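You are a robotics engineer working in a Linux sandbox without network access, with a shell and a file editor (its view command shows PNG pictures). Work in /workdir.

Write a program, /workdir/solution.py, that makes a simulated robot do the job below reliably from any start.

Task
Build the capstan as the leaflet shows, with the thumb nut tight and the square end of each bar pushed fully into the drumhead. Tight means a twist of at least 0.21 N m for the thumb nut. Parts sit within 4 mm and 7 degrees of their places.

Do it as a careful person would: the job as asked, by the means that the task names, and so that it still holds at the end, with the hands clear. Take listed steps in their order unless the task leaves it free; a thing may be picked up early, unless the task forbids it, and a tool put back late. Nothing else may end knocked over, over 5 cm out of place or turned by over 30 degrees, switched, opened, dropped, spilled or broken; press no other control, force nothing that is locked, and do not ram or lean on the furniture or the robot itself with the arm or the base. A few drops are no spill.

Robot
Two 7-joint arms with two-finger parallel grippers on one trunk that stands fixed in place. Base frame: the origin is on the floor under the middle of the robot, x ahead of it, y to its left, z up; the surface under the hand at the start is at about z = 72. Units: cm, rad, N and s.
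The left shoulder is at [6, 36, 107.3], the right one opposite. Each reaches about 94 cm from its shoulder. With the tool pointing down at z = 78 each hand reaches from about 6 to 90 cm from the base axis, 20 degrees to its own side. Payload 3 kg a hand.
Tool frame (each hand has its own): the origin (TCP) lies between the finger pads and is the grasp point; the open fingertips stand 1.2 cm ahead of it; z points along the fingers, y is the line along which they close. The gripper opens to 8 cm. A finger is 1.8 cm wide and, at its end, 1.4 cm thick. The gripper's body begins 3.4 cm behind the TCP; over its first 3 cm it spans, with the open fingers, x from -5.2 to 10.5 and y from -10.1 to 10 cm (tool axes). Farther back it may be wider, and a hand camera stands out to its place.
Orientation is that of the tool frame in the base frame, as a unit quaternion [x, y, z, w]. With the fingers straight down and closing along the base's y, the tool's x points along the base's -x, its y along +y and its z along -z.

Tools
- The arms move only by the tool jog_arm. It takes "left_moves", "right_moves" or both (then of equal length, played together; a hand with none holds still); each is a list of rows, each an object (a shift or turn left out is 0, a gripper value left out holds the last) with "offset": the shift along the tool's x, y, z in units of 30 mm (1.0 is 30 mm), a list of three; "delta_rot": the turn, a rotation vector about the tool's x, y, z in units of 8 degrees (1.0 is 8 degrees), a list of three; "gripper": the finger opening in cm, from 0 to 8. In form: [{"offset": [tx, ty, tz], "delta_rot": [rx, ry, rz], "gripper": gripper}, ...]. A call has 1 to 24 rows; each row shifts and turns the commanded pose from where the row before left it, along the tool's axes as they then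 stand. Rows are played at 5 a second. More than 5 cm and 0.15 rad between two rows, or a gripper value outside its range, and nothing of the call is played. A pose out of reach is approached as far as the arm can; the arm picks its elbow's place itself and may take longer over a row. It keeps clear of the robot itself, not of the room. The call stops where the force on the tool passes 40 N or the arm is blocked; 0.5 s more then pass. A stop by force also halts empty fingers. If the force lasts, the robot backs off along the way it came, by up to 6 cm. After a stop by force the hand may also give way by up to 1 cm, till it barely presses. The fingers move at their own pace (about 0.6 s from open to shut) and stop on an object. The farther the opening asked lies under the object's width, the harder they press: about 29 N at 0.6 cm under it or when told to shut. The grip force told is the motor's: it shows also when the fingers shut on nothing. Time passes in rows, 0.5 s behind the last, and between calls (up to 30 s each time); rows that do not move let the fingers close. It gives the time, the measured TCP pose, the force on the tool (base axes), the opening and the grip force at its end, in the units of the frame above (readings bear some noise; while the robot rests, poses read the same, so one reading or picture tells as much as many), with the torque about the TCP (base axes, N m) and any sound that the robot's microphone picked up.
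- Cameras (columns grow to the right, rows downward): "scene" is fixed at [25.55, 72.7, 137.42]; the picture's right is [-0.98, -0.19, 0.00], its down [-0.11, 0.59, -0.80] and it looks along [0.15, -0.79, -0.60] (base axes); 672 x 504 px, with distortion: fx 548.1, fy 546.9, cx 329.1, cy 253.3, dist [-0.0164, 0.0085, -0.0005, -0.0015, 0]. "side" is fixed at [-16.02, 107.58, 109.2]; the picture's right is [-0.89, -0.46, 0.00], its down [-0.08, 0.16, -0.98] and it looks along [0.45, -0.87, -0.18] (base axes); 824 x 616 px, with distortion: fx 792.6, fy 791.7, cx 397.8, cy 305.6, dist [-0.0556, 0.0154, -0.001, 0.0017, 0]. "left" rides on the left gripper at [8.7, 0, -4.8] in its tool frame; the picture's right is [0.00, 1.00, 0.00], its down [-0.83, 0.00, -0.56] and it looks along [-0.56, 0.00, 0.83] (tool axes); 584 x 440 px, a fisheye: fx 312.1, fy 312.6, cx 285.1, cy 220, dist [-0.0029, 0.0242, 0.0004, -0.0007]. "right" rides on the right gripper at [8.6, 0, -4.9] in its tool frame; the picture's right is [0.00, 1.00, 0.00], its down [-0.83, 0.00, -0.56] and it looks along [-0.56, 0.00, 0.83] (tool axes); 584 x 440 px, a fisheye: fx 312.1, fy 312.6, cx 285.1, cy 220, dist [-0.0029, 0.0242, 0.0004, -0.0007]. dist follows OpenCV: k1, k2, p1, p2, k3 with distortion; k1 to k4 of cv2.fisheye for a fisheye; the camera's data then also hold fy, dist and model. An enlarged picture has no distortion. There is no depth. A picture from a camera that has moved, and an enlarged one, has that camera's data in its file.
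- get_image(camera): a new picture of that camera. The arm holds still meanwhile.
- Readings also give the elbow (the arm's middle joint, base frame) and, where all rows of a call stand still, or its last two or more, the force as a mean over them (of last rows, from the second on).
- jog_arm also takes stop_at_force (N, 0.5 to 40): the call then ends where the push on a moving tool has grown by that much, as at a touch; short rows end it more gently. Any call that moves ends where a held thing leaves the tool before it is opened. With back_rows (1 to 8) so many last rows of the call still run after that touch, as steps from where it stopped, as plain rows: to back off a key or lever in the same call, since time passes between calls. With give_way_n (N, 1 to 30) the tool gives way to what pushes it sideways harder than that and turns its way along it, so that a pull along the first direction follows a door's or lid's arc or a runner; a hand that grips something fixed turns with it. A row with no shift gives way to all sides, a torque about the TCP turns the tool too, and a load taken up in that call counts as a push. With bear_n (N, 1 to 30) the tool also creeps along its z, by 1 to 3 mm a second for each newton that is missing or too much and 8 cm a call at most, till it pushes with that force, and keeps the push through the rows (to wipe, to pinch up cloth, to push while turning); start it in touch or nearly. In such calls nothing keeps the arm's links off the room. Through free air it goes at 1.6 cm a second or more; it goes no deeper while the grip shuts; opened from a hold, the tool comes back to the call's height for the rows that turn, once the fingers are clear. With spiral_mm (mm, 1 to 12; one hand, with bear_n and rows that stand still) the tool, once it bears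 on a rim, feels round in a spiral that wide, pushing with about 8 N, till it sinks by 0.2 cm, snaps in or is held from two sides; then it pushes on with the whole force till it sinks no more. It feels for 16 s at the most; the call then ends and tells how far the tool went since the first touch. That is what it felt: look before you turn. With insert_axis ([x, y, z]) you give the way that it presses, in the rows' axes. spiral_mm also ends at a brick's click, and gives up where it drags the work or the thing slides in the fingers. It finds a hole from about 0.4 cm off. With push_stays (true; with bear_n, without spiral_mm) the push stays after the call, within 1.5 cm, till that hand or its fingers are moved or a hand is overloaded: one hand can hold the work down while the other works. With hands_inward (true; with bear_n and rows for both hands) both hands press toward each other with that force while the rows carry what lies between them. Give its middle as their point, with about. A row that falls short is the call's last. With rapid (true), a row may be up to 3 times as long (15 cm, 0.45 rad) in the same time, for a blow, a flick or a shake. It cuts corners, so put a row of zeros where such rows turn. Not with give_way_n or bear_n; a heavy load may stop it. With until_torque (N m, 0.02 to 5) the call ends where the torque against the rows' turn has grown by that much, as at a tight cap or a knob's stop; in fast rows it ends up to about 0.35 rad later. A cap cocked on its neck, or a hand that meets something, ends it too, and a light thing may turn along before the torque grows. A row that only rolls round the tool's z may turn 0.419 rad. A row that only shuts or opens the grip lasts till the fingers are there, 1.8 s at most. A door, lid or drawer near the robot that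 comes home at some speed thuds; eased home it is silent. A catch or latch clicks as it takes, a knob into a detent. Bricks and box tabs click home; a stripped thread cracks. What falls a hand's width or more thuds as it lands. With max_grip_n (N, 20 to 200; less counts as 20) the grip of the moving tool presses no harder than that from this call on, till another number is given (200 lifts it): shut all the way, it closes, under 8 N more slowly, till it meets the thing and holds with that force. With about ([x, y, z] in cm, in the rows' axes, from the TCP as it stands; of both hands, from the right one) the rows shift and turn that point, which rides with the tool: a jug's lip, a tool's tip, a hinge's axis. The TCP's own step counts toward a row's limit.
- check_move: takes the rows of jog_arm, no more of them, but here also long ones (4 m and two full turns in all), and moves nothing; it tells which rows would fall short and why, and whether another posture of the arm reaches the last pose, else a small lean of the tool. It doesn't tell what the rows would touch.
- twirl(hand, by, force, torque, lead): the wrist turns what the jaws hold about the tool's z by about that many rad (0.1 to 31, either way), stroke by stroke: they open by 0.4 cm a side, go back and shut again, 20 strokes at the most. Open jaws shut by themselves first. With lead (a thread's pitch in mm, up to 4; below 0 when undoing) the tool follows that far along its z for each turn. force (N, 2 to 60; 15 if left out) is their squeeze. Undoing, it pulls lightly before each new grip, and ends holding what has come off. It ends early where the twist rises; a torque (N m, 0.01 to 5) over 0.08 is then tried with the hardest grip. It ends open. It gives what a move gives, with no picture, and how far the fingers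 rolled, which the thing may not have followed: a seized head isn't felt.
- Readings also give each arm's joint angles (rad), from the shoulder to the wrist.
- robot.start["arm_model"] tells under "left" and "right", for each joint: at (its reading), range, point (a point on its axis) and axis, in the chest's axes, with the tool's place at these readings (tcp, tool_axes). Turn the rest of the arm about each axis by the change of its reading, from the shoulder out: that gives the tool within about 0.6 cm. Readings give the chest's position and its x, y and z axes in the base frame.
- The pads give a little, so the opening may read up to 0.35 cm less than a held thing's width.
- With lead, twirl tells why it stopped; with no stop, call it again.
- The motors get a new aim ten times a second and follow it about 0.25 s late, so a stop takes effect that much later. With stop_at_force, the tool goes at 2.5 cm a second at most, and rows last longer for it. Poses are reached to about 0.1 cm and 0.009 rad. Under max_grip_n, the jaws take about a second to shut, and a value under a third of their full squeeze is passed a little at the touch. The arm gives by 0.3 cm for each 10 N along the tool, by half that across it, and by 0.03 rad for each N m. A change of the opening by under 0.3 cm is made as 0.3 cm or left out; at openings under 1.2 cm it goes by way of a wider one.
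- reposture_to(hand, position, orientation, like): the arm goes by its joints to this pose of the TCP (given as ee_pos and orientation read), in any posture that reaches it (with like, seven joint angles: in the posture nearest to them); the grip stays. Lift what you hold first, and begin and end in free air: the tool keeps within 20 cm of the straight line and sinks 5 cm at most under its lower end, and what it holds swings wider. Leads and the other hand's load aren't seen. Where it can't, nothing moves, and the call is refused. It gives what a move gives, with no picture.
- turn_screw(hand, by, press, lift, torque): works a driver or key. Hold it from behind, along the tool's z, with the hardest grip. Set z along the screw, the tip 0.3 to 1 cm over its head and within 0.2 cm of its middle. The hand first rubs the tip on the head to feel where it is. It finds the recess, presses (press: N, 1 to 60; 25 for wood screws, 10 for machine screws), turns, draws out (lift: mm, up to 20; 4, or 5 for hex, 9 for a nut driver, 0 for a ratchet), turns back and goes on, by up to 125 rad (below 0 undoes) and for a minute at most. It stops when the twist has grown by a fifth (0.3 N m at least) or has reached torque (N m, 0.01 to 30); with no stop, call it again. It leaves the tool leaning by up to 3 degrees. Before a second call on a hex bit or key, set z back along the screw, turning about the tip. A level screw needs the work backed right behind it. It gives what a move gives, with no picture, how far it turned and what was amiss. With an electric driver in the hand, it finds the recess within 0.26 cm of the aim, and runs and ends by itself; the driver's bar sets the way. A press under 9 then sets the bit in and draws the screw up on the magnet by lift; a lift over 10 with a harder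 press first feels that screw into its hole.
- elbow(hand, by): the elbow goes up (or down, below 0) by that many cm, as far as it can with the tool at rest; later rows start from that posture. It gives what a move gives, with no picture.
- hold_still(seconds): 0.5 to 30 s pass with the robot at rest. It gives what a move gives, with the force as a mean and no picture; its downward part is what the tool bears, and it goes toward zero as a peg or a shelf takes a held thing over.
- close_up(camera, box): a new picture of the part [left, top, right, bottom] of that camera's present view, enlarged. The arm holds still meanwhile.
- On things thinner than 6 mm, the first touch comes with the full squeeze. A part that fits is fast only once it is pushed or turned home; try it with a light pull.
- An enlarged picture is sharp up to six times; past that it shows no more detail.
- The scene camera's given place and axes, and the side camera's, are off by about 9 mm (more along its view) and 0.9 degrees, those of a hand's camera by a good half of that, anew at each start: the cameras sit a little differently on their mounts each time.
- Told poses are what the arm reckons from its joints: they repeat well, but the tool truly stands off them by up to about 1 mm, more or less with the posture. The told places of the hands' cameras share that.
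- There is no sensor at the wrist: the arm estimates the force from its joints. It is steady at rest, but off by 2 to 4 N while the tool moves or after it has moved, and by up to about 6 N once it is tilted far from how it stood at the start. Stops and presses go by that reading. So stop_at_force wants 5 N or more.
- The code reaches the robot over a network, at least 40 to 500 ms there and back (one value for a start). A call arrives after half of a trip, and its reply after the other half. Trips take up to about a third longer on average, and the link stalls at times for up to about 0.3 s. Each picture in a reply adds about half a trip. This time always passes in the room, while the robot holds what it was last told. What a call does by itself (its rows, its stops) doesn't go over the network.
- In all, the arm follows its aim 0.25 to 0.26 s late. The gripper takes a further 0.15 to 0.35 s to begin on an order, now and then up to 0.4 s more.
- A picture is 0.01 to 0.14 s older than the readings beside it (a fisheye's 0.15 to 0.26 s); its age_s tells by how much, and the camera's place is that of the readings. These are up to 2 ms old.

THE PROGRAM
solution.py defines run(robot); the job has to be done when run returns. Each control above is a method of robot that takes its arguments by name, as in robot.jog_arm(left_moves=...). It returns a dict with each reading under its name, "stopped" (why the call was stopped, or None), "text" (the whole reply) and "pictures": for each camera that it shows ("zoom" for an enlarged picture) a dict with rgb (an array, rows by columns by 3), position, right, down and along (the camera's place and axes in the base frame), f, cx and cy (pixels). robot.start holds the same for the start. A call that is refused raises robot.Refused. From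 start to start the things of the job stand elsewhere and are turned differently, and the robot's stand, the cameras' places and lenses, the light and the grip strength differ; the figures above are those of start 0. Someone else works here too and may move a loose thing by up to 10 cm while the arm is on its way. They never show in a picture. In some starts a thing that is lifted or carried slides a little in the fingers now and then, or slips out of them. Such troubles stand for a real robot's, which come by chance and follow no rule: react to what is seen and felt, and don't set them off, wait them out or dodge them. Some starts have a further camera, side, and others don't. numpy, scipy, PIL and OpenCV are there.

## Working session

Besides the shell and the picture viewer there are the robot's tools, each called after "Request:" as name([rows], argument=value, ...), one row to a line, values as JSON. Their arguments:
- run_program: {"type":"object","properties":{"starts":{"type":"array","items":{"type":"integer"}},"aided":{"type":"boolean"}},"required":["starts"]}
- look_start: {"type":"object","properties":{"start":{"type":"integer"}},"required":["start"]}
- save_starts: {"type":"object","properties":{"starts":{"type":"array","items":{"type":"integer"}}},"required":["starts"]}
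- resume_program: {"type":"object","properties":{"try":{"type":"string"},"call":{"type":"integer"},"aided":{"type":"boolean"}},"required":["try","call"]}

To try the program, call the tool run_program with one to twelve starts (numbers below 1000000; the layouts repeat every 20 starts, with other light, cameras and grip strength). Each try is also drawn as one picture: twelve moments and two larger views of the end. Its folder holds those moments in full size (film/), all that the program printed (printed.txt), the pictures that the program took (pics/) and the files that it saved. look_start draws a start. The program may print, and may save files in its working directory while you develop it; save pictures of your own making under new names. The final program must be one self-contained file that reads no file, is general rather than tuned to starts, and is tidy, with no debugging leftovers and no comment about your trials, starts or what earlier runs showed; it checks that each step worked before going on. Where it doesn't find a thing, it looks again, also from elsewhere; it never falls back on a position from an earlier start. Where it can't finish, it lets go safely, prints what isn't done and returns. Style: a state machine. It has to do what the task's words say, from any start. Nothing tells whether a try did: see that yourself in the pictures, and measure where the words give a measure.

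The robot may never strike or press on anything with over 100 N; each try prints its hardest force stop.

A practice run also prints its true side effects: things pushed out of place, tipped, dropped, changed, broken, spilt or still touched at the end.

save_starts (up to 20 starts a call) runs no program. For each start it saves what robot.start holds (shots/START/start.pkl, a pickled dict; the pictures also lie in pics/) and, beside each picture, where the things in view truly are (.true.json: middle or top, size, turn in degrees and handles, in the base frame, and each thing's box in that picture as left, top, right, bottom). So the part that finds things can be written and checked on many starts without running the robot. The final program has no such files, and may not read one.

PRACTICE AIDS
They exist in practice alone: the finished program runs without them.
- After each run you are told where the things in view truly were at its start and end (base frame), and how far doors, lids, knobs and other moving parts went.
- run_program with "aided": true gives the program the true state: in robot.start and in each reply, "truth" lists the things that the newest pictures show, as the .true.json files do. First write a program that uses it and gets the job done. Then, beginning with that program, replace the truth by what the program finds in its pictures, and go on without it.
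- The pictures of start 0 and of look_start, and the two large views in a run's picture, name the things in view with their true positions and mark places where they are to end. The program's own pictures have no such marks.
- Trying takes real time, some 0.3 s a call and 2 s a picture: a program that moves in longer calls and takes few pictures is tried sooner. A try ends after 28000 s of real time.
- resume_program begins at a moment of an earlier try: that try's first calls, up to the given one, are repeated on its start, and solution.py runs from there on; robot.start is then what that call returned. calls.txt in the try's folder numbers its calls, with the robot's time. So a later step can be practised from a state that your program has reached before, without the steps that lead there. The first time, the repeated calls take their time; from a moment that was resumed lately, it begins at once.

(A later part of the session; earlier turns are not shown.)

Request:
run_program(starts=[70,71,72,74,75,76,77,78,79,80,81,82])

```text
start 70: the program ran to its end; ended at 1099 s after 571 calls; force stops 0; side effects: none; picture: runs/044_start70/film.png
truly, at the start (base frame, cm): capstan whelp middle [60.5, 18.5, 75.8], turned -90.0 degrees; capstan whelp middle [60.5, 24.0, 75.8], turned -90.0 degrees; capstan whelp middle [54.5, 18.5, 75.8], turned -90.0 degrees; capstan whelp middle [54.5, 24.0, 75.8], turned -90.0 degrees; capstan whelp middle [48.5, 18.5, 75.8], turned -90.0 degrees; capstan whelp middle [48.5, 24.0, 75.8], turned -90.0 degrees; drumhead middle [36.9, 15.7, 74.5], turned 151.0 degrees; capstan bar middle [61.5, -24.0, 74.1], turned -90.0 degrees; capstan bar middle [57.3, -24.0, 74.1], turned -90.0 degrees; capstan bar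 middle [53.1, -24.0, 74.1], turned -90.0 degrees; capstan bar middle [48.9, -24.0, 74.1], turned -90.0 degrees; capstan bar middle [44.7, -24.0, 74.1], turned -90.0 degrees; capstan bar middle [40.5, -24.0, 74.1], turned -90.0 degrees; thumb nut middle [46.2, 9.5, 73.8], turned 166.0 degrees; capstan barrel middle [54.0, 0.0, 78.7], turned -90.0 degrees; capstan board middle [51.0, 0.0, 72.9], turned -90.0 degrees
truly, at the end (base frame, cm): capstan whelp middle [56.5, 1.4, 77.4], turned 30.0 degrees; capstan whelp middle [53.9, 2.9, 77.4], turned 89.0 degrees; capstan whelp middle [56.4, -1.5, 77.4], turned -30.0 degrees; capstan whelp middle [51.4, -1.5, 77.4], turned -150.0 degrees; capstan whelp middle [51.4, 1.5, 77.4], turned 149.0 degrees; capstan whelp middle [53.9, -2.9, 77.4], turned -90.0 degrees; drumhead middle [53.9, 0.0, 82.1], turned 150.0 degrees; capstan bar middle [60.2, 3.6, 81.6], turned 30.0 degrees; capstan bar middle [47.7, 3.6, 81.6], turned 150.0 degrees; capstan bar middle [60.2, -3.6, 81.6], turned -30.0 degrees; capstan bar middle [53.9, 7.2, 81.6], turned 90.0 degrees; capstan bar middle [47.7, -3.6, 81.6], turned -150.0 degrees; capstan bar middle [53.9, -7.2, 81.6], turned -90.0 degrees; thumb nut middle [53.9, 0.0, 84.7], turned 138.0 degrees
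t312 CARRY: the part has slipped out of the left hand

start 71: the program ran to its end; ended at 990 s after 561 calls; force stops 0; side effects: none; picture: runs/044_start71/film.png
truly, at the start (base frame, cm): capstan whelp middle [55.5, 13.5, 75.8], turned -90.0 degrees; capstan whelp middle [55.5, 19.0, 75.8], turned -90.0 degrees; capstan whelp middle [49.5, 13.5, 75.8], turned -90.0 degrees; capstan whelp middle [49.5, 19.0, 75.8], turned -90.0 degrees; capstan whelp middle [43.5, 13.5, 75.8], turned -90.0 degrees; capstan whelp middle [43.5, 19.0, 75.8], turned -90.0 degrees; drumhead middle [32.3, 17.6, 74.5], turned -107.0 degrees; capstan bar middle [56.5, -29.0, 74.1], turned -90.0 degrees; capstan bar middle [52.3, -29.0, 74.1], turned -90.0 degrees; capstan bar middle [48.1, -29.0, 74.1], turned -90.0 degrees; capstan bar middle [43.9, -29.0, 74.1], turned -90.0 degrees; capstan bar middle [39.7, -29.0, 74.1], turned -90.0 degrees; capstan bar middle [35.5, -29.0, 74.1], turned -90.0 degrees; thumb nut middle [38.4, 1.8, 73.8], turned 137.0 degrees; capstan leaflet middle [78.1, -12.3, 85.3], turned -101.0 degrees; capstan barrel middle [49.0, -5.0, 78.7], turned -90.0 degrees
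truly, at the end (base frame, cm): capstan whelp middle [51.5, -3.5, 77.4], turned 30.0 degrees; capstan whelp middle [46.4, -6.3, 77.4], turned -150.0 degrees; capstan whelp middle [51.5, -6.4, 77.4], turned -30.0 degrees; capstan whelp middle [46.4, -3.5, 77.4], turned 150.0 degrees; capstan whelp middle [48.9, -7.8, 77.4], turned -91.0 degrees; capstan whelp middle [49.0, -2.0, 77.4], turned 90.0 degrees; drumhead middle [49.0, -4.9, 82.1], turned -90.0 degrees; capstan bar middle [42.7, -8.5, 81.6], turned -150.0 degrees; capstan bar middle [48.9, -12.1, 81.6], turned -91.0 degrees; capstan bar middle [42.7, -1.2, 81.6], turned 149.0 degrees; capstan bar middle [55.2, -1.3, 81.6], turned 30.0 degrees; capstan bar middle [49.0, 2.3, 81.6], turned 89.0 degrees; capstan bar middle [55.2, -8.5, 81.6], turned -30.0 degrees; thumb nut middle [48.9, -4.9, 84.7], turned 141.0 degrees

start 72: the program ran to its end; ended at 1016 s after 540 calls; force stops 0; side effects: none; picture: runs/044_start72/film.png
truly, at the start (base frame, cm): capstan whelp middle [65.5, 18.5, 75.8], turned -90.0 degrees; capstan whelp middle [65.5, 24.0, 75.8], turned -90.0 degrees; capstan whelp middle [59.5, 18.5, 75.8], turned -90.0 degrees; capstan whelp middle [59.5, 24.0, 75.8], turned -90.0 degrees; capstan whelp middle [53.5, 18.5, 75.8], turned -90.0 degrees; capstan whelp middle [53.5, 24.0, 75.8], turned -90.0 degrees; drumhead middle [45.4, 17.0, 74.5], turned 31.0 degrees; capstan bar middle [66.5, -24.0, 74.1], turned -90.0 degrees; capstan bar middle [62.3, -24.0, 74.1], turned -90.0 degrees; capstan bar middle [58.1, -24.0, 74.1], turned -90.0 degrees; capstan bar middle [53.9, -24.0, 74.1], turned -90.0 degrees; capstan bar middle [49.7, -24.0, 74.1], turned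 -90.0 degrees; capstan bar middle [45.5, -24.0, 74.1], turned -90.0 degrees; thumb nut middle [44.1, -0.9, 73.8], turned -33.0 degrees; capstan barrel middle [59.0, 0.0, 78.7], turned -90.0 degrees; capstan board middle [56.0, 0.0, 72.9], turned -90.0 degrees
truly, at the end (base frame, cm): capstan whelp middle [56.4, 1.4, 77.4], turned 150.0 degrees; capstan whelp middle [58.9, -3.0, 77.4], turned -90.0 degrees; capstan whelp middle [58.9, 2.8, 77.4], turned 90.0 degrees; capstan whelp middle [61.4, -1.6, 77.4], turned -31.0 degrees; capstan whelp middle [61.4, 1.3, 77.4], turned 30.0 degrees; capstan whelp middle [56.4, -1.6, 77.4], turned -150.0 degrees; drumhead middle [58.9, -0.1, 82.1], turned 30.0 degrees; capstan bar middle [65.2, -3.7, 81.6], turned -30.0 degrees; capstan bar middle [58.9, 7.1, 81.6], turned 91.0 degrees; capstan bar middle [65.3, 3.6, 81.6], turned 30.0 degrees; capstan bar middle [59.0, -7.3, 81.6], turned -90.0 degrees; capstan bar middle [52.7, -3.7, 81.6], turned -150.0 degrees; capstan bar middle [52.7, 3.5, 81.6], turned 150.0 degrees; thumb nut middle [58.9, -0.1, 84.7], turned -39.0 degrees

start 74: the program ran to its end; ended at 993 s after 506 calls; force stops 0; side effects: none; picture: runs/044_start74/film.png
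truly, at the start (base frame, cm): capstan whelp middle [70.5, 18.5, 75.8], turned -90.0 degrees; capstan whelp middle [70.5, 24.0, 75.8], turned -90.0 degrees; capstan whelp middle [64.5, 18.5, 75.8], turned -90.0 degrees; capstan whelp middle [64.5, 24.0, 75.8], turned -90.0 degrees; capstan whelp middle [58.5, 18.5, 75.8], turned -90.0 degrees; capstan whelp middle [58.5, 24.0, 75.8], turned -90.0 degrees; drumhead middle [48.8, 4.7, 74.5], turned 67.0 degrees; capstan bar middle [71.5, -24.0, 74.1], turned -90.0 degrees; capstan bar middle [67.3, -24.0, 74.1], turned -90.0 degrees; capstan bar middle [63.1, -24.0, 74.1], turned -90.0 degrees; capstan bar middle [58.9, -24.0, 74.1], turned -90.0 degrees; capstan bar middle [54.7, -24.0, 74.1], turned -90.0 degrees; capstan bar middle [50.5, -24.0, 74.1], turned -90.0 degrees; thumb nut middle [55.6, 14.5, 73.8], turned -89.0 degrees; capstan barrel middle [64.0, 0.0, 78.7], turned -90.0 degrees; capstan board middle [61.0, 0.0, 72.9], turned -90.0 degrees
truly, at the end (base frame, cm): capstan whelp middle [66.4, 1.5, 77.4], turned 30.0 degrees; capstan whelp middle [66.4, -1.4, 77.4], turned -30.0 degrees; capstan whelp middle [61.3, -1.5, 77.4], turned -150.0 degrees; capstan whelp middle [63.9, -2.9, 77.4], turned -90.0 degrees; capstan whelp middle [61.4, 1.5, 77.4], turned 150.0 degrees; capstan whelp middle [63.9, 2.9, 77.4], turned 90.0 degrees; drumhead middle [63.9, 0.0, 82.1], turned 90.0 degrees; capstan bar middle [70.2, 3.6, 81.6], turned 30.0 degrees; capstan bar middle [63.9, -7.2, 81.6], turned -90.0 degrees; capstan bar middle [57.7, -3.6, 81.6], turned -150.0 degrees; capstan bar middle [57.7, 3.6, 81.6], turned 150.0 degrees; capstan bar middle [70.1, -3.6, 81.6], turned -30.0 degrees; capstan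 bar middle [63.9, 7.2, 81.6], turned 90.0 degrees; thumb nut middle [63.9, 0.0, 84.7], turned -163.0 degrees

start 75: the program ran to its end; ended at 1197 s after 615 calls; force stops 0; side effects: none; picture: runs/044_start75/film.png
truly, at the start (base frame, cm): capstan whelp middle [70.5, 13.5, 75.8], turned -90.0 degrees; capstan whelp middle [70.5, 19.0, 75.8], turned -90.0 degrees; capstan whelp middle [64.5, 13.5, 75.8], turned -90.0 degrees; capstan whelp middle [64.5, 19.0, 75.8], turned -90.0 degrees; capstan whelp middle [58.5, 13.5, 75.8], turned -90.0 degrees; capstan whelp middle [58.5, 19.0, 75.8], turned -90.0 degrees; drumhead middle [48.1, 8.6, 74.5], turned -167.0 degrees; capstan bar middle [71.5, -29.0, 74.1], turned -90.0 degrees; capstan bar middle [67.3, -29.0, 74.1], turned -90.0 degrees; capstan bar middle [63.1, -29.0, 74.1], turned -90.0 degrees; capstan bar middle [58.9, -29.0, 74.1], turned -90.0 degrees; capstan bar middle [54.7, -29.0, 74.1], turned -90.0 degrees; capstan bar middle [50.5, -29.0, 74.1], turned -90.0 degrees; thumb nut middle [53.2, 27.3, 73.8], turned 121.0 degrees; capstan barrel middle [64.0, -5.0, 78.7], turned -90.0 degrees; capstan board middle [61.0, -5.0, 72.9], turned -90.0 degrees
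truly, at the end (base frame, cm): capstan whelp middle [66.4, -3.6, 77.4], turned 29.0 degrees; capstan whelp middle [66.4, -6.4, 77.4], turned -30.0 degrees; capstan whelp middle [61.4, -6.4, 77.4], turned -151.0 degrees; capstan whelp middle [63.9, -2.0, 77.4], turned 89.0 degrees; capstan whelp middle [63.9, -7.9, 77.4], turned -90.0 degrees; capstan whelp middle [61.4, -3.5, 77.4], turned 149.0 degrees; drumhead middle [63.9, -5.0, 82.1], turned -150.0 degrees; capstan bar middle [70.2, -1.4, 81.6], turned 30.0 degrees; capstan bar middle [70.2, -8.6, 81.6], turned -30.0 degrees; capstan bar middle [57.7, -1.3, 81.6], turned 149.0 degrees; capstan bar middle [63.9, -12.3, 81.6], turned -91.0 degrees; capstan bar middle [57.7, -8.6, 81.6], turned -151.0 degrees; capstan bar middle [64.0, 2.2, 81.6], turned 89.0 degrees; thumb nut middle [63.9, -5.0, 84.7], turned 78.0 degrees
t304 CARRY: the part has slipped out of the left hand
t1059 GRASP: the part has slipped out of the right hand

start 76: the program ran to its end; ended at 1201 s after 570 calls; force stops 0; side effects: none; picture: runs/044_start76/film.png
truly, at the start (base frame, cm): capstan whelp middle [60.5, 23.5, 75.8], turned -90.0 degrees; capstan whelp middle [60.5, 29.0, 75.8], turned -90.0 degrees; capstan whelp middle [54.5, 23.5, 75.8], turned -90.0 degrees; capstan whelp middle [54.5, 29.0, 75.8], turned -90.0 degrees; capstan whelp middle [48.5, 23.5, 75.8], turned -90.0 degrees; capstan whelp middle [48.5, 29.0, 75.8], turned -90.0 degrees; drumhead middle [37.6, -0.1, 74.5], turned 52.0 degrees; capstan bar middle [61.5, -19.0, 74.1], turned -90.0 degrees; capstan bar middle [57.3, -19.0, 74.1], turned -90.0 degrees; capstan bar middle [53.1, -19.0, 74.1], turned -90.0 degrees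; capstan bar middle [48.9, -19.0, 74.1], turned -90.0 degrees; capstan bar middle [44.7, -19.0, 74.1], turned -90.0 degrees; capstan bar middle [40.5, -19.0, 74.1], turned -90.0 degrees; thumb nut middle [42.9, 12.3, 73.8], turned -65.0 degrees; capstan barrel middle [54.0, 5.0, 78.7], turned -90.0 degrees; capstan board middle [51.0, 5.0, 72.9], turned -90.0 degrees
truly, at the end (base frame, cm): capstan whelp middle [54.0, 7.9, 77.4], turned 89.0 degrees; capstan whelp middle [51.4, 3.6, 77.4], turned -151.0 degrees; capstan whelp middle [56.4, 3.6, 77.4], turned -31.0 degrees; capstan whelp middle [51.5, 6.5, 77.4], turned 149.0 degrees; capstan whelp middle [53.9, 2.1, 77.4], turned -91.0 degrees; capstan whelp middle [56.4, 6.4, 77.4], turned 29.0 degrees; drumhead middle [53.9, 5.0, 82.1], turned -31.0 degrees; capstan bar middle [60.1, 1.3, 81.6], turned -30.0 degrees; capstan bar middle [60.3, 8.6, 81.6], turned 29.0 degrees; capstan bar middle [47.7, 8.7, 81.6], turned 149.0 degrees; capstan bar middle [47.6, 1.5, 81.6], turned -151.0 degrees; capstan bar middle [53.8, -2.2, 81.6], turned -91.0 degrees; capstan bar middle [54.0, 12.2, 81.6], turned 89.0 degrees; thumb nut middle [53.9, 5.0, 84.7], turned -101.0 degrees
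t151 SEAT_WHELP: the part has slipped out of the left hand
t455 GRASP: the drumhead is no longer where it was

start 77: the program ran to its end; ended at 968 s after 515 calls; force stops 0; side effects: none; picture: runs/044_start77/film.png
truly, at the start (base frame, cm): capstan whelp middle [60.5, 23.5, 75.8], turned -90.0 degrees; capstan whelp middle [60.5, 29.0, 75.8], turned -90.0 degrees; capstan whelp middle [54.5, 23.5, 75.8], turned -90.0 degrees; capstan whelp middle [54.5, 29.0, 75.8], turned -90.0 degrees; capstan whelp middle [48.5, 23.5, 75.8], turned -90.0 degrees; capstan whelp middle [48.5, 29.0, 75.8], turned -90.0 degrees; drumhead middle [36.2, 20.2, 74.5], turned -145.0 degrees; capstan bar middle [61.5, -19.0, 74.1], turned -90.0 degrees; capstan bar middle [57.3, -19.0, 74.1], turned -90.0 degrees; capstan bar middle [53.1, -19.0, 74.1], turned -90.0 degrees; capstan bar middle [48.9, -19.0, 74.1], turned -90.0 degrees; capstan bar middle [44.7, -19.0, 74.1], turned -90.0 degrees; capstan bar middle [40.5, -19.0, 74.1], turned -90.0 degrees; thumb nut middle [43.2, 4.2, 73.8], turned -149.0 degrees; capstan leaflet middle [82.3, 1.8, 85.3], turned -96.0 degrees; capstan barrel middle [54.0, 5.0, 78.7], turned -90.0 degrees
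truly, at the end (base frame, cm): capstan whelp middle [51.5, 3.5, 77.4], turned -150.0 degrees; capstan whelp middle [56.5, 6.5, 77.4], turned 30.0 degrees; capstan whelp middle [54.0, 2.1, 77.4], turned -90.0 degrees; capstan whelp middle [56.5, 3.6, 77.4], turned -30.0 degrees; capstan whelp middle [51.4, 6.5, 77.4], turned 150.0 degrees; capstan whelp middle [54.0, 7.9, 77.4], turned 90.0 degrees; drumhead middle [54.0, 5.0, 82.1], turned -151.0 degrees; capstan bar middle [60.3, 8.5, 81.6], turned 29.0 degrees; capstan bar middle [60.2, 1.3, 81.6], turned -31.0 degrees; capstan bar middle [47.7, 1.5, 81.6], turned -152.0 degrees; capstan bar middle [54.0, -2.2, 81.6], turned -91.0 degrees; capstan bar middle [54.1, 12.2, 81.6], turned 89.0 degrees; capstan bar middle [47.8, 8.6, 81.6], turned 149.0 degrees; thumb nut middle [54.0, 5.0, 84.7], turned 166.0 degrees

start 78: the program ran to its end; ended at 1142 s after 545 calls; force stops 0; side effects: none; picture: runs/044_start78/film.png
truly, at the start (base frame, cm): capstan whelp middle [60.5, 18.5, 75.8], turned -90.0 degrees; capstan whelp middle [60.5, 24.0, 75.8], turned -90.0 degrees; capstan whelp middle [54.5, 18.5, 75.8], turned -90.0 degrees; capstan whelp middle [54.5, 24.0, 75.8], turned -90.0 degrees; capstan whelp middle [48.5, 18.5, 75.8], turned -90.0 degrees; capstan whelp middle [48.5, 24.0, 75.8], turned -90.0 degrees; drumhead middle [39.4, 23.3, 74.5], turned -80.0 degrees; capstan bar middle [61.5, -24.0, 74.1], turned -90.0 degrees; capstan bar middle [57.3, -24.0, 74.1], turned -90.0 degrees; capstan bar middle [53.1, -24.0, 74.1], turned -90.0 degrees; capstan bar middle [48.9, -24.0, 74.1], turned -90.0 degrees; capstan bar middle [44.7, -24.0, 74.1], turned -90.0 degrees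; capstan bar middle [40.5, -24.0, 74.1], turned -90.0 degrees; thumb nut middle [44.3, 32.1, 73.8], turned -103.0 degrees; capstan barrel middle [54.0, 0.0, 78.7], turned -90.0 degrees; capstan leaflet middle [81.8, 7.8, 85.3], turned -98.0 degrees
truly, at the end (base frame, cm): capstan whelp middle [56.4, -1.5, 77.4], turned -30.0 degrees; capstan whelp middle [53.9, -2.9, 77.4], turned -90.0 degrees; capstan whelp middle [56.4, 1.4, 77.4], turned 30.0 degrees; capstan whelp middle [51.4, -1.5, 77.4], turned -150.0 degrees; capstan whelp middle [51.4, 1.4, 77.4], turned 150.0 degrees; capstan whelp middle [53.9, 2.9, 77.4], turned 90.0 degrees; drumhead middle [53.9, 0.0, 82.1], turned -151.0 degrees; capstan bar middle [47.6, -3.6, 81.6], turned -151.0 degrees; capstan bar middle [60.1, -3.7, 81.6], turned -31.0 degrees; capstan bar middle [54.0, 7.2, 81.6], turned 89.0 degrees; capstan bar middle [53.9, -7.3, 81.6], turned -90.0 degrees; capstan bar middle [60.2, 3.5, 81.6], turned 29.0 degrees; capstan bar middle [47.7, 3.6, 81.6], turned 149.0 degrees; thumb nut middle [53.9, 0.0, 84.7], turned -163.0 degrees

start 79: the program ran to its end; ended at 1079 s after 541 calls; force stops 0; side effects: none; picture: runs/044_start79/film.png
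truly, at the start (base frame, cm): capstan whelp middle [75.5, 18.5, 75.8], turned -90.0 degrees; capstan whelp middle [75.5, 24.0, 75.8], turned -90.0 degrees; capstan whelp middle [69.5, 18.5, 75.8], turned -90.0 degrees; capstan whelp middle [69.5, 24.0, 75.8], turned -90.0 degrees; capstan whelp middle [63.5, 18.5, 75.8], turned -90.0 degrees; capstan whelp middle [63.5, 24.0, 75.8], turned -90.0 degrees; drumhead middle [48.5, -0.6, 74.4], turned -150.0 degrees; capstan bar middle [76.5, -24.0, 74.1], turned -90.0 degrees; capstan bar middle [72.3, -24.0, 74.1], turned -90.0 degrees; capstan bar middle [68.1, -24.0, 74.1], turned -90.0 degrees; capstan bar middle [63.9, -24.0, 74.1], turned -90.0 degrees; capstan bar middle [59.7, -24.0, 74.1], turned -90.0 degrees; capstan bar middle [55.5, -24.0, 74.1], turned -90.0 degrees; thumb nut middle [47.9, 21.9, 72.9], turned 153.0 degrees; capstan board middle [66.0, 0.0, 72.9], turned -90.0 degrees; capstan barrel middle [69.0, 0.0, 78.7], turned -90.0 degrees
truly, at the end (base frame, cm): capstan whelp middle [71.5, 1.4, 77.4], turned 30.0 degrees; capstan whelp middle [71.4, -1.5, 77.4], turned -30.0 degrees; capstan whelp middle [66.4, 1.4, 77.4], turned 150.0 degrees; capstan whelp middle [69.0, 2.8, 77.4], turned 90.0 degrees; capstan whelp middle [66.4, -1.5, 77.4], turned -150.0 degrees; capstan whelp middle [68.9, -2.9, 77.4], turned -90.0 degrees; drumhead middle [69.0, 0.0, 82.1], turned -150.0 degrees; capstan bar middle [75.2, -3.7, 81.6], turned -30.0 degrees; capstan bar middle [69.0, 7.2, 81.6], turned 89.0 degrees; capstan bar middle [69.0, -7.2, 81.6], turned -90.0 degrees; capstan bar middle [62.7, -3.6, 81.6], turned -150.0 degrees; capstan bar middle [62.8, 3.7, 81.6], turned 149.0 degrees;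 capstan bar middle [75.2, 3.5, 81.6], turned 30.0 degrees; thumb nut middle [69.0, 0.0, 84.7], turned 110.0 degrees

start 80: the program ran to its end; ended at 1432 s after 644 calls; force stops 0; side effects: none; picture: runs/044_start80/film.png
truly, at the start (base frame, cm): capstan whelp middle [55.5, 18.5, 75.8], turned -90.0 degrees; capstan whelp middle [55.5, 24.0, 75.8], turned -90.0 degrees; capstan whelp middle [49.5, 18.5, 75.8], turned -90.0 degrees; capstan whelp middle [49.5, 24.0, 75.8], turned -90.0 degrees; capstan whelp middle [43.5, 18.5, 75.8], turned -90.0 degrees; capstan whelp middle [43.5, 24.0, 75.8], turned -90.0 degrees; drumhead middle [31.8, 3.1, 74.5], turned 87.0 degrees; capstan bar middle [56.5, -24.0, 74.1], turned -90.0 degrees; capstan bar middle [52.3, -24.0, 74.1], turned -90.0 degrees; capstan bar middle [48.1, -24.0, 74.1], turned -90.0 degrees; capstan bar middle [43.9, -24.0, 74.1], turned -90.0 degrees; capstan bar middle [39.7, -24.0, 74.1], turned -90.0 degrees; capstan bar middle [35.5, -24.0, 74.1], turned -90.0 degrees; thumb nut middle [39.1, 31.1, 73.8], turned -21.0 degrees; capstan barrel middle [49.0, 0.0, 78.7], turned -90.0 degrees; capstan board middle [46.0, 0.0, 72.9], turned -90.0 degrees
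truly, at the end (base frame, cm): capstan whelp middle [51.5, 1.4, 77.4], turned 30.0 degrees; capstan whelp middle [51.5, -1.5, 77.4], turned -30.0 degrees; capstan whelp middle [46.5, 1.5, 77.4], turned 150.0 degrees; capstan whelp middle [46.5, -1.5, 77.4], turned -150.0 degrees; capstan whelp middle [49.0, -2.9, 77.4], turned -90.0 degrees; capstan whelp middle [49.0, 2.9, 77.4], turned 90.0 degrees; drumhead middle [49.0, 0.0, 82.1], turned 90.0 degrees; capstan bar middle [55.2, 3.6, 81.6], turned 30.0 degrees; capstan bar middle [49.0, 7.2, 81.6], turned 90.0 degrees; capstan bar middle [55.2, -3.7, 81.6], turned -30.0 degrees; capstan bar middle [49.0, -7.2, 81.6], turned -90.0 degrees; capstan bar middle [42.7, -3.6, 81.6], turned -150.0 degrees; capstan bar middle [42.8, 3.6, 81.6], turned 150.0 degrees; thumb nut middle [49.0, 0.0, 84.7], turned -42.0 degrees
t168 CARRY: the part has slipped out of the left hand
t673 GRASP: the thumb nut is no longer where it was

start 81: the program ran to its end; ended at 1088 s after 609 calls; force stops 0; side effects: none; picture: runs/044_start81/film.png
truly, at the start (base frame, cm): capstan whelp middle [65.5, 23.5, 75.8], turned -90.0 degrees; capstan whelp middle [65.5, 29.0, 75.8], turned -90.0 degrees; capstan whelp middle [59.5, 23.5, 75.8], turned -90.0 degrees; capstan whelp middle [59.5, 29.0, 75.8], turned -90.0 degrees; capstan whelp middle [53.5, 23.5, 75.8], turned -90.0 degrees; capstan whelp middle [53.5, 29.0, 75.8], turned -90.0 degrees; drumhead middle [43.9, 13.9, 74.5], turned 53.0 degrees; capstan bar middle [66.5, -19.0, 74.1], turned -90.0 degrees; capstan bar middle [62.3, -19.0, 74.1], turned -90.0 degrees; capstan bar middle [58.1, -19.0, 74.1], turned -90.0 degrees; capstan bar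 middle [53.9, -19.0, 74.1], turned -90.0 degrees; capstan bar middle [49.7, -19.0, 74.1], turned -90.0 degrees; capstan bar middle [45.5, -19.0, 74.1], turned -90.0 degrees; thumb nut middle [53.3, 15.0, 73.8], turned -27.0 degrees; capstan barrel middle [59.0, 5.0, 78.7], turned -90.0 degrees; capstan board middle [56.0, 5.0, 72.9], turned -90.0 degrees
truly, at the end (base frame, cm): capstan whelp middle [58.9, 2.0, 77.4], turned -90.0 degrees; capstan whelp middle [56.5, 3.6, 77.4], turned -150.0 degrees; capstan whelp middle [61.5, 6.4, 77.4], turned 30.0 degrees; capstan whelp middle [59.0, 7.9, 77.4], turned 90.0 degrees; capstan whelp middle [56.5, 6.5, 77.4], turned 150.0 degrees; capstan whelp middle [61.5, 3.6, 77.4], turned -30.0 degrees; drumhead middle [59.0, 5.0, 82.1], turned 30.0 degrees; capstan bar middle [59.0, 12.2, 81.6], turned 90.0 degrees; capstan bar middle [65.2, 1.3, 81.6], turned -30.0 degrees; capstan bar middle [59.0, -2.3, 81.6], turned -89.0 degrees; capstan bar middle [65.2, 8.6, 81.6], turned 30.0 degrees; capstan bar middle [52.7, 1.3, 81.6], turned -150.0 degrees; capstan bar middle [52.7, 8.5, 81.6], turned 150.0 degrees; thumb nut middle [59.0, 5.0, 84.7], turned -10.0 degrees
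t79 CARRY: the part has slipped out of the left hand
t108 PLAN: the whelp cannot be taken as it lies

start 82: the program ran to its end; ended at 1145 s after 557 calls; force stops 0; side effects: none; picture: runs/044_start82/film.png
truly, at the start (base frame, cm): capstan whelp middle [70.5, 18.5, 75.8], turned -90.0 degrees; capstan whelp middle [70.5, 24.0, 75.8], turned -90.0 degrees; capstan whelp middle [64.5, 18.5, 75.8], turned -90.0 degrees; capstan whelp middle [64.5, 24.0, 75.8], turned -90.0 degrees; capstan whelp middle [58.5, 18.5, 75.8], turned -90.0 degrees; capstan whelp middle [58.5, 24.0, 75.8], turned -90.0 degrees; drumhead middle [51.0, 22.5, 74.5], turned -90.0 degrees; capstan bar middle [71.5, -24.0, 74.1], turned -90.0 degrees; capstan bar middle [67.3, -24.0, 74.1], turned -90.0 degrees; capstan bar middle [63.1, -24.0, 74.1], turned -90.0 degrees; capstan bar middle [58.9, -24.0, 74.1], turned -90.0 degrees; capstan bar middle [54.7, -24.0, 74.1], turned -90.0 degrees; capstan bar middle [50.5, -24.0, 74.1], turned -90.0 degrees; thumb nut middle [62.5, 37.7, 72.9], turned 112.0 degrees; capstan barrel middle [64.0, 0.0, 78.7], turned -90.0 degrees; capstan board middle [61.0, 0.0, 72.9], turned -90.0 degrees
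truly, at the end (base frame, cm): capstan whelp middle [66.4, 1.5, 77.4], turned 29.0 degrees; capstan whelp middle [66.4, -1.4, 77.4], turned -31.0 degrees; capstan whelp middle [61.4, 1.5, 77.4], turned 149.0 degrees; capstan whelp middle [63.9, -2.9, 77.4], turned -91.0 degrees; capstan whelp middle [61.3, -1.4, 77.4], turned -151.0 degrees; capstan whelp middle [63.9, 2.9, 77.4], turned 89.0 degrees; drumhead middle [63.9, 0.1, 82.1], turned -91.0 degrees; capstan bar middle [70.1, -3.6, 81.6], turned -30.0 degrees; capstan bar middle [70.2, 3.6, 81.6], turned 30.0 degrees; capstan bar middle [63.9, -7.1, 81.6], turned -90.0 degrees; capstan bar middle [57.7, 3.8, 81.6], turned 149.0 degrees; capstan bar middle [57.6, -3.5, 81.6], turned -151.0 degrees; capstan bar middle [64.1, 7.3, 81.6], turned 89.0 degrees; thumb nut middle [63.9, 0.1, 84.7], turned 49.0 degrees
```

```bash
cd /workdir; for d in runs/044_*; do echo "== $d"; awk '/STATE tighten_nut/{f=1} /STATE check/{f=0} f' $d/log.txt | grep until_torque | tail -5 | sed -E 's/.*until_torque.: ([0-9.]+).*a\[ *([-0-9.]+).*M\[([^]]*)\].*j\[[^]]*\](.*)/\1 yaw \2 M \3 \4/' | cut -c1-130; done; ls runs/044_start81 | grep -v pkl
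```

```text
== runs/044_start70
0.24 yaw 2.3 M -0.26 -0.33 -0.04  stopped in row 2 (left hand): the torque grew by the amount asked
0.24 yaw 2.2 M -0.2  -0.34  0.11  stopped in row 2 (left hand): the torque grew by the amount asked
0.24 yaw 1.7 M -0.03 -0.34  0.14  stopped in row 3 (left hand): the torque grew by the amount asked
0.24 yaw 1.7 M -0.08 -0.22  0.11  stopped in row 2 (left hand): the torque grew by the amount asked
0.4 yaw -27.8 M -0.21 -0.22  0.4   
== runs/044_start71
0.24 yaw 9.1 M -0.02  0.   -0.08  stopped in row 2 (left hand): the torque grew by the amount asked
0.24 yaw 9.1 M -0.14  0.33 -0.22  stopped in row 2 (left hand): the torque grew by the amount asked
0.24 yaw 9.3 M -0.11  0.1  -0.1   stopped in row 2 (left hand): the torque grew by the amount asked
0.24 yaw 9.1 M -0.13  0.08  0.01  stopped in row 3 (left hand): the torque grew by the amount asked
0.4 yaw 4.5 M 0.11 0.05 0.32  stopped in row 5 (left hand): the torque grew by the amount asked
== runs/044_start72
0.24 yaw 66.1 M 0.18 0.15 0.21  stopped in row 3 (right hand): the torque grew by the amount asked
0.24 yaw 63.1 M  0.1  -0.06  0.23  stopped in row 3 (right hand): the torque grew by the amount asked
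0.24 yaw 89.6 M  0.05 -0.26  0.08  stopped in row 4 (right hand): the torque grew by the amount asked
0.24 yaw 88.7 M -0.19 -0.02  0.13  stopped in row 3 (right hand): the torque grew by the amount asked
0.4 yaw 58.8 M -0.1   0.07  0.31  
== runs/044_start74
0.24 yaw 1.9 M  0.07  0.06 -0.11  stopped in row 2 (left hand): the torque grew by the amount asked
0.24 yaw 1.8 M  0.02 -0.11  0.03  stopped in row 2 (left hand): the torque grew by the amount asked
0.24 yaw 1.6 M  0.03 -0.22 -0.04  stopped in row 2 (left hand): the torque grew by the amount asked
0.24 yaw 1.7 M  0.03 -0.03 -0.06  stopped in row 2 (left hand): the torque grew by the amount asked
0.4 yaw 0.6 M  0.08 -0.03 -0.03  stopped in row 3 (left hand): the torque grew by the amount asked
== runs/044_start75
0.24 yaw 3.7 M -0.04  0.07 -0.27  stopped in row 2 (left hand): the torque grew by the amount asked
0.24 yaw 2.7 M -0.07 -0.08 -0.31  stopped in row 3 (left hand): the torque grew by the amount asked
0.24 yaw 3.4 M -0.27 -0.25 -0.2   stopped in row 2 (left hand): the torque grew by the amount asked
0.24 yaw 2.9 M -0.13 -0.02 -0.13  stopped in row 2 (left hand): the torque grew by the amount asked
0.4 yaw 1.9 M -0.17 -0.1  -0.11  stopped in row 3 (left hand): the torque grew by the amount asked
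== runs/044_start76
0.24 yaw 8. M -0.13  0.1  -0.05  stopped in row 2 (left hand): the torque grew by the amount asked
0.24 yaw 7.6 M -0.05  0.07 -0.19  stopped in row 3 (left hand): the torque grew by the amount asked
0.24 yaw 7.8 M  0.08  0.17 -0.16  stopped in row 2 (left hand): the torque grew by the amount asked
0.24 yaw 7.5 M  0.03  0.17 -0.17  stopped in row 3 (left hand): the torque grew by the amount asked
0.4 yaw 2.7 M -0.11  0.24 -0.19  stopped in row 5 (left hand): the torque grew by the amount asked
== runs/044_start77
0.24 yaw 1. M  0.43  0.12 -0.39  stopped in row 3 (left hand): the torque grew by the amount asked
0.24 yaw 0.8 M -0.07  0.1  -0.37  stopped in row 3 (left hand): the torque grew by the amount asked
0.24 yaw 0.5 M  0.17  0.08 -0.34  stopped in row 3 (left hand): the torque grew by the amount asked
0.24 yaw -1.3 M -0.04  0.29 -0.28  stopped in row 3 (left hand): the torque grew by the amount asked
0.4 yaw -1.5 M -0.06  0.2  -0.15  stopped in row 3 (left hand): the torque grew by the amount asked
== runs/044_start78
0.24 yaw -1.5 M  0.04 -0.09  0.23  stopped in row 2 (left hand): the torque grew by the amount asked
0.24 yaw -1.7 M -0.08  0.1   0.2   stopped in row 2 (left hand): the torque grew by the amount asked
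0.24 yaw -1.8 M -0.2   0.18  0.19  stopped in row 2 (left hand): the torque grew by the amount asked
0.24 yaw -1.9 M -0.03 -0.01  0.25  stopped in row 2 (left hand): the torque grew by the amount asked
0.4 yaw -7.5 M -0.09 -0.02  0.14  stopped in row 5 (left hand): the torque grew by the amount asked
== runs/044_start79
0.24 yaw 2.2 M  0.21 -0.29  0.18  stopped in row 2 (left hand): the torque grew by the amount asked
0.24 yaw 2.6 M  0.02 -0.15  0.01  stopped in row 2 (left hand): the torque grew by the amount asked
0.24 yaw 2.3 M  0.09 -0.06  0.09  stopped in row 2 (left hand): the torque grew by the amount asked
0.24 yaw 1.9 M  0.08 -0.13  0.04  stopped in row 2 (left hand): the torque grew by the amount asked
0.4 yaw 1.6 M -0.1  -0.14  0.03  stopped in row 3 (left hand): the torque grew by the amount asked
== runs/044_start80
0.24 yaw -0.5 M  0.17 -0.01 -0.03  stopped in row 2 (left hand): the torque grew by the amount asked
0.24 yaw -0.1 M -0.06  0.14  0.14  stopped in row 2 (left hand): the torque grew by the amount asked
0.24 yaw -0. M -0.05  0.17  0.07  stopped in row 2 (left hand): the torque grew by the amount asked
0.24 yaw 0.1 M  0.03  0.04 -0.04  stopped in row 2 (left hand): the torque grew by the amount asked
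0.4 yaw -0.7 M  0.14 -0.08  0.08  stopped in row 3 (left hand): the torque grew by the amount asked
== runs/044_start81
0.24 yaw 7.5 M  0.24  0.02 -0.26  stopped in row 3 (left hand): the torque grew by the amount asked
0.24 yaw 6.9 M  0.29  0.12 -0.37  stopped in row 3 (left hand): the torque grew by the amount asked
0.24 yaw 6. M  0.07  0.16 -0.44  stopped in row 3 (left hand): the torque grew by the amount asked
0.24 yaw 6.2 M  0.34  0.08 -0.35  stopped in row 2 (left hand): the torque grew by the amount asked
0.4 yaw 3.9 M  0.15  0.02 -0.13  stopped in row 3 (left hand): the torque grew by the amount asked
== runs/044_start82
0.24 yaw 3.3 M  0.29 -0.16  0.16  stopped in row 2 (left hand): the torque grew by the amount asked
0.24 yaw 2.7 M  0.04 -0.14  0.06  stopped in row 2 (left hand): the torque grew by the amount asked
0.24 yaw 2.6 M -0.04 -0.21  0.1   stopped in row 2 (left hand): the torque grew by the amount asked
0.24 yaw 2.4 M -0.03 -0.25  0.    stopped in row 2 (left hand): the torque grew by the amount asked
0.4 yaw -26.9 M  0.05 -0.12  0.06  stopped in row 20 (left hand): the torque grew by the amount asked
calls.txt
film
film.png
log.txt
pics
printed.txt
solution.py
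```

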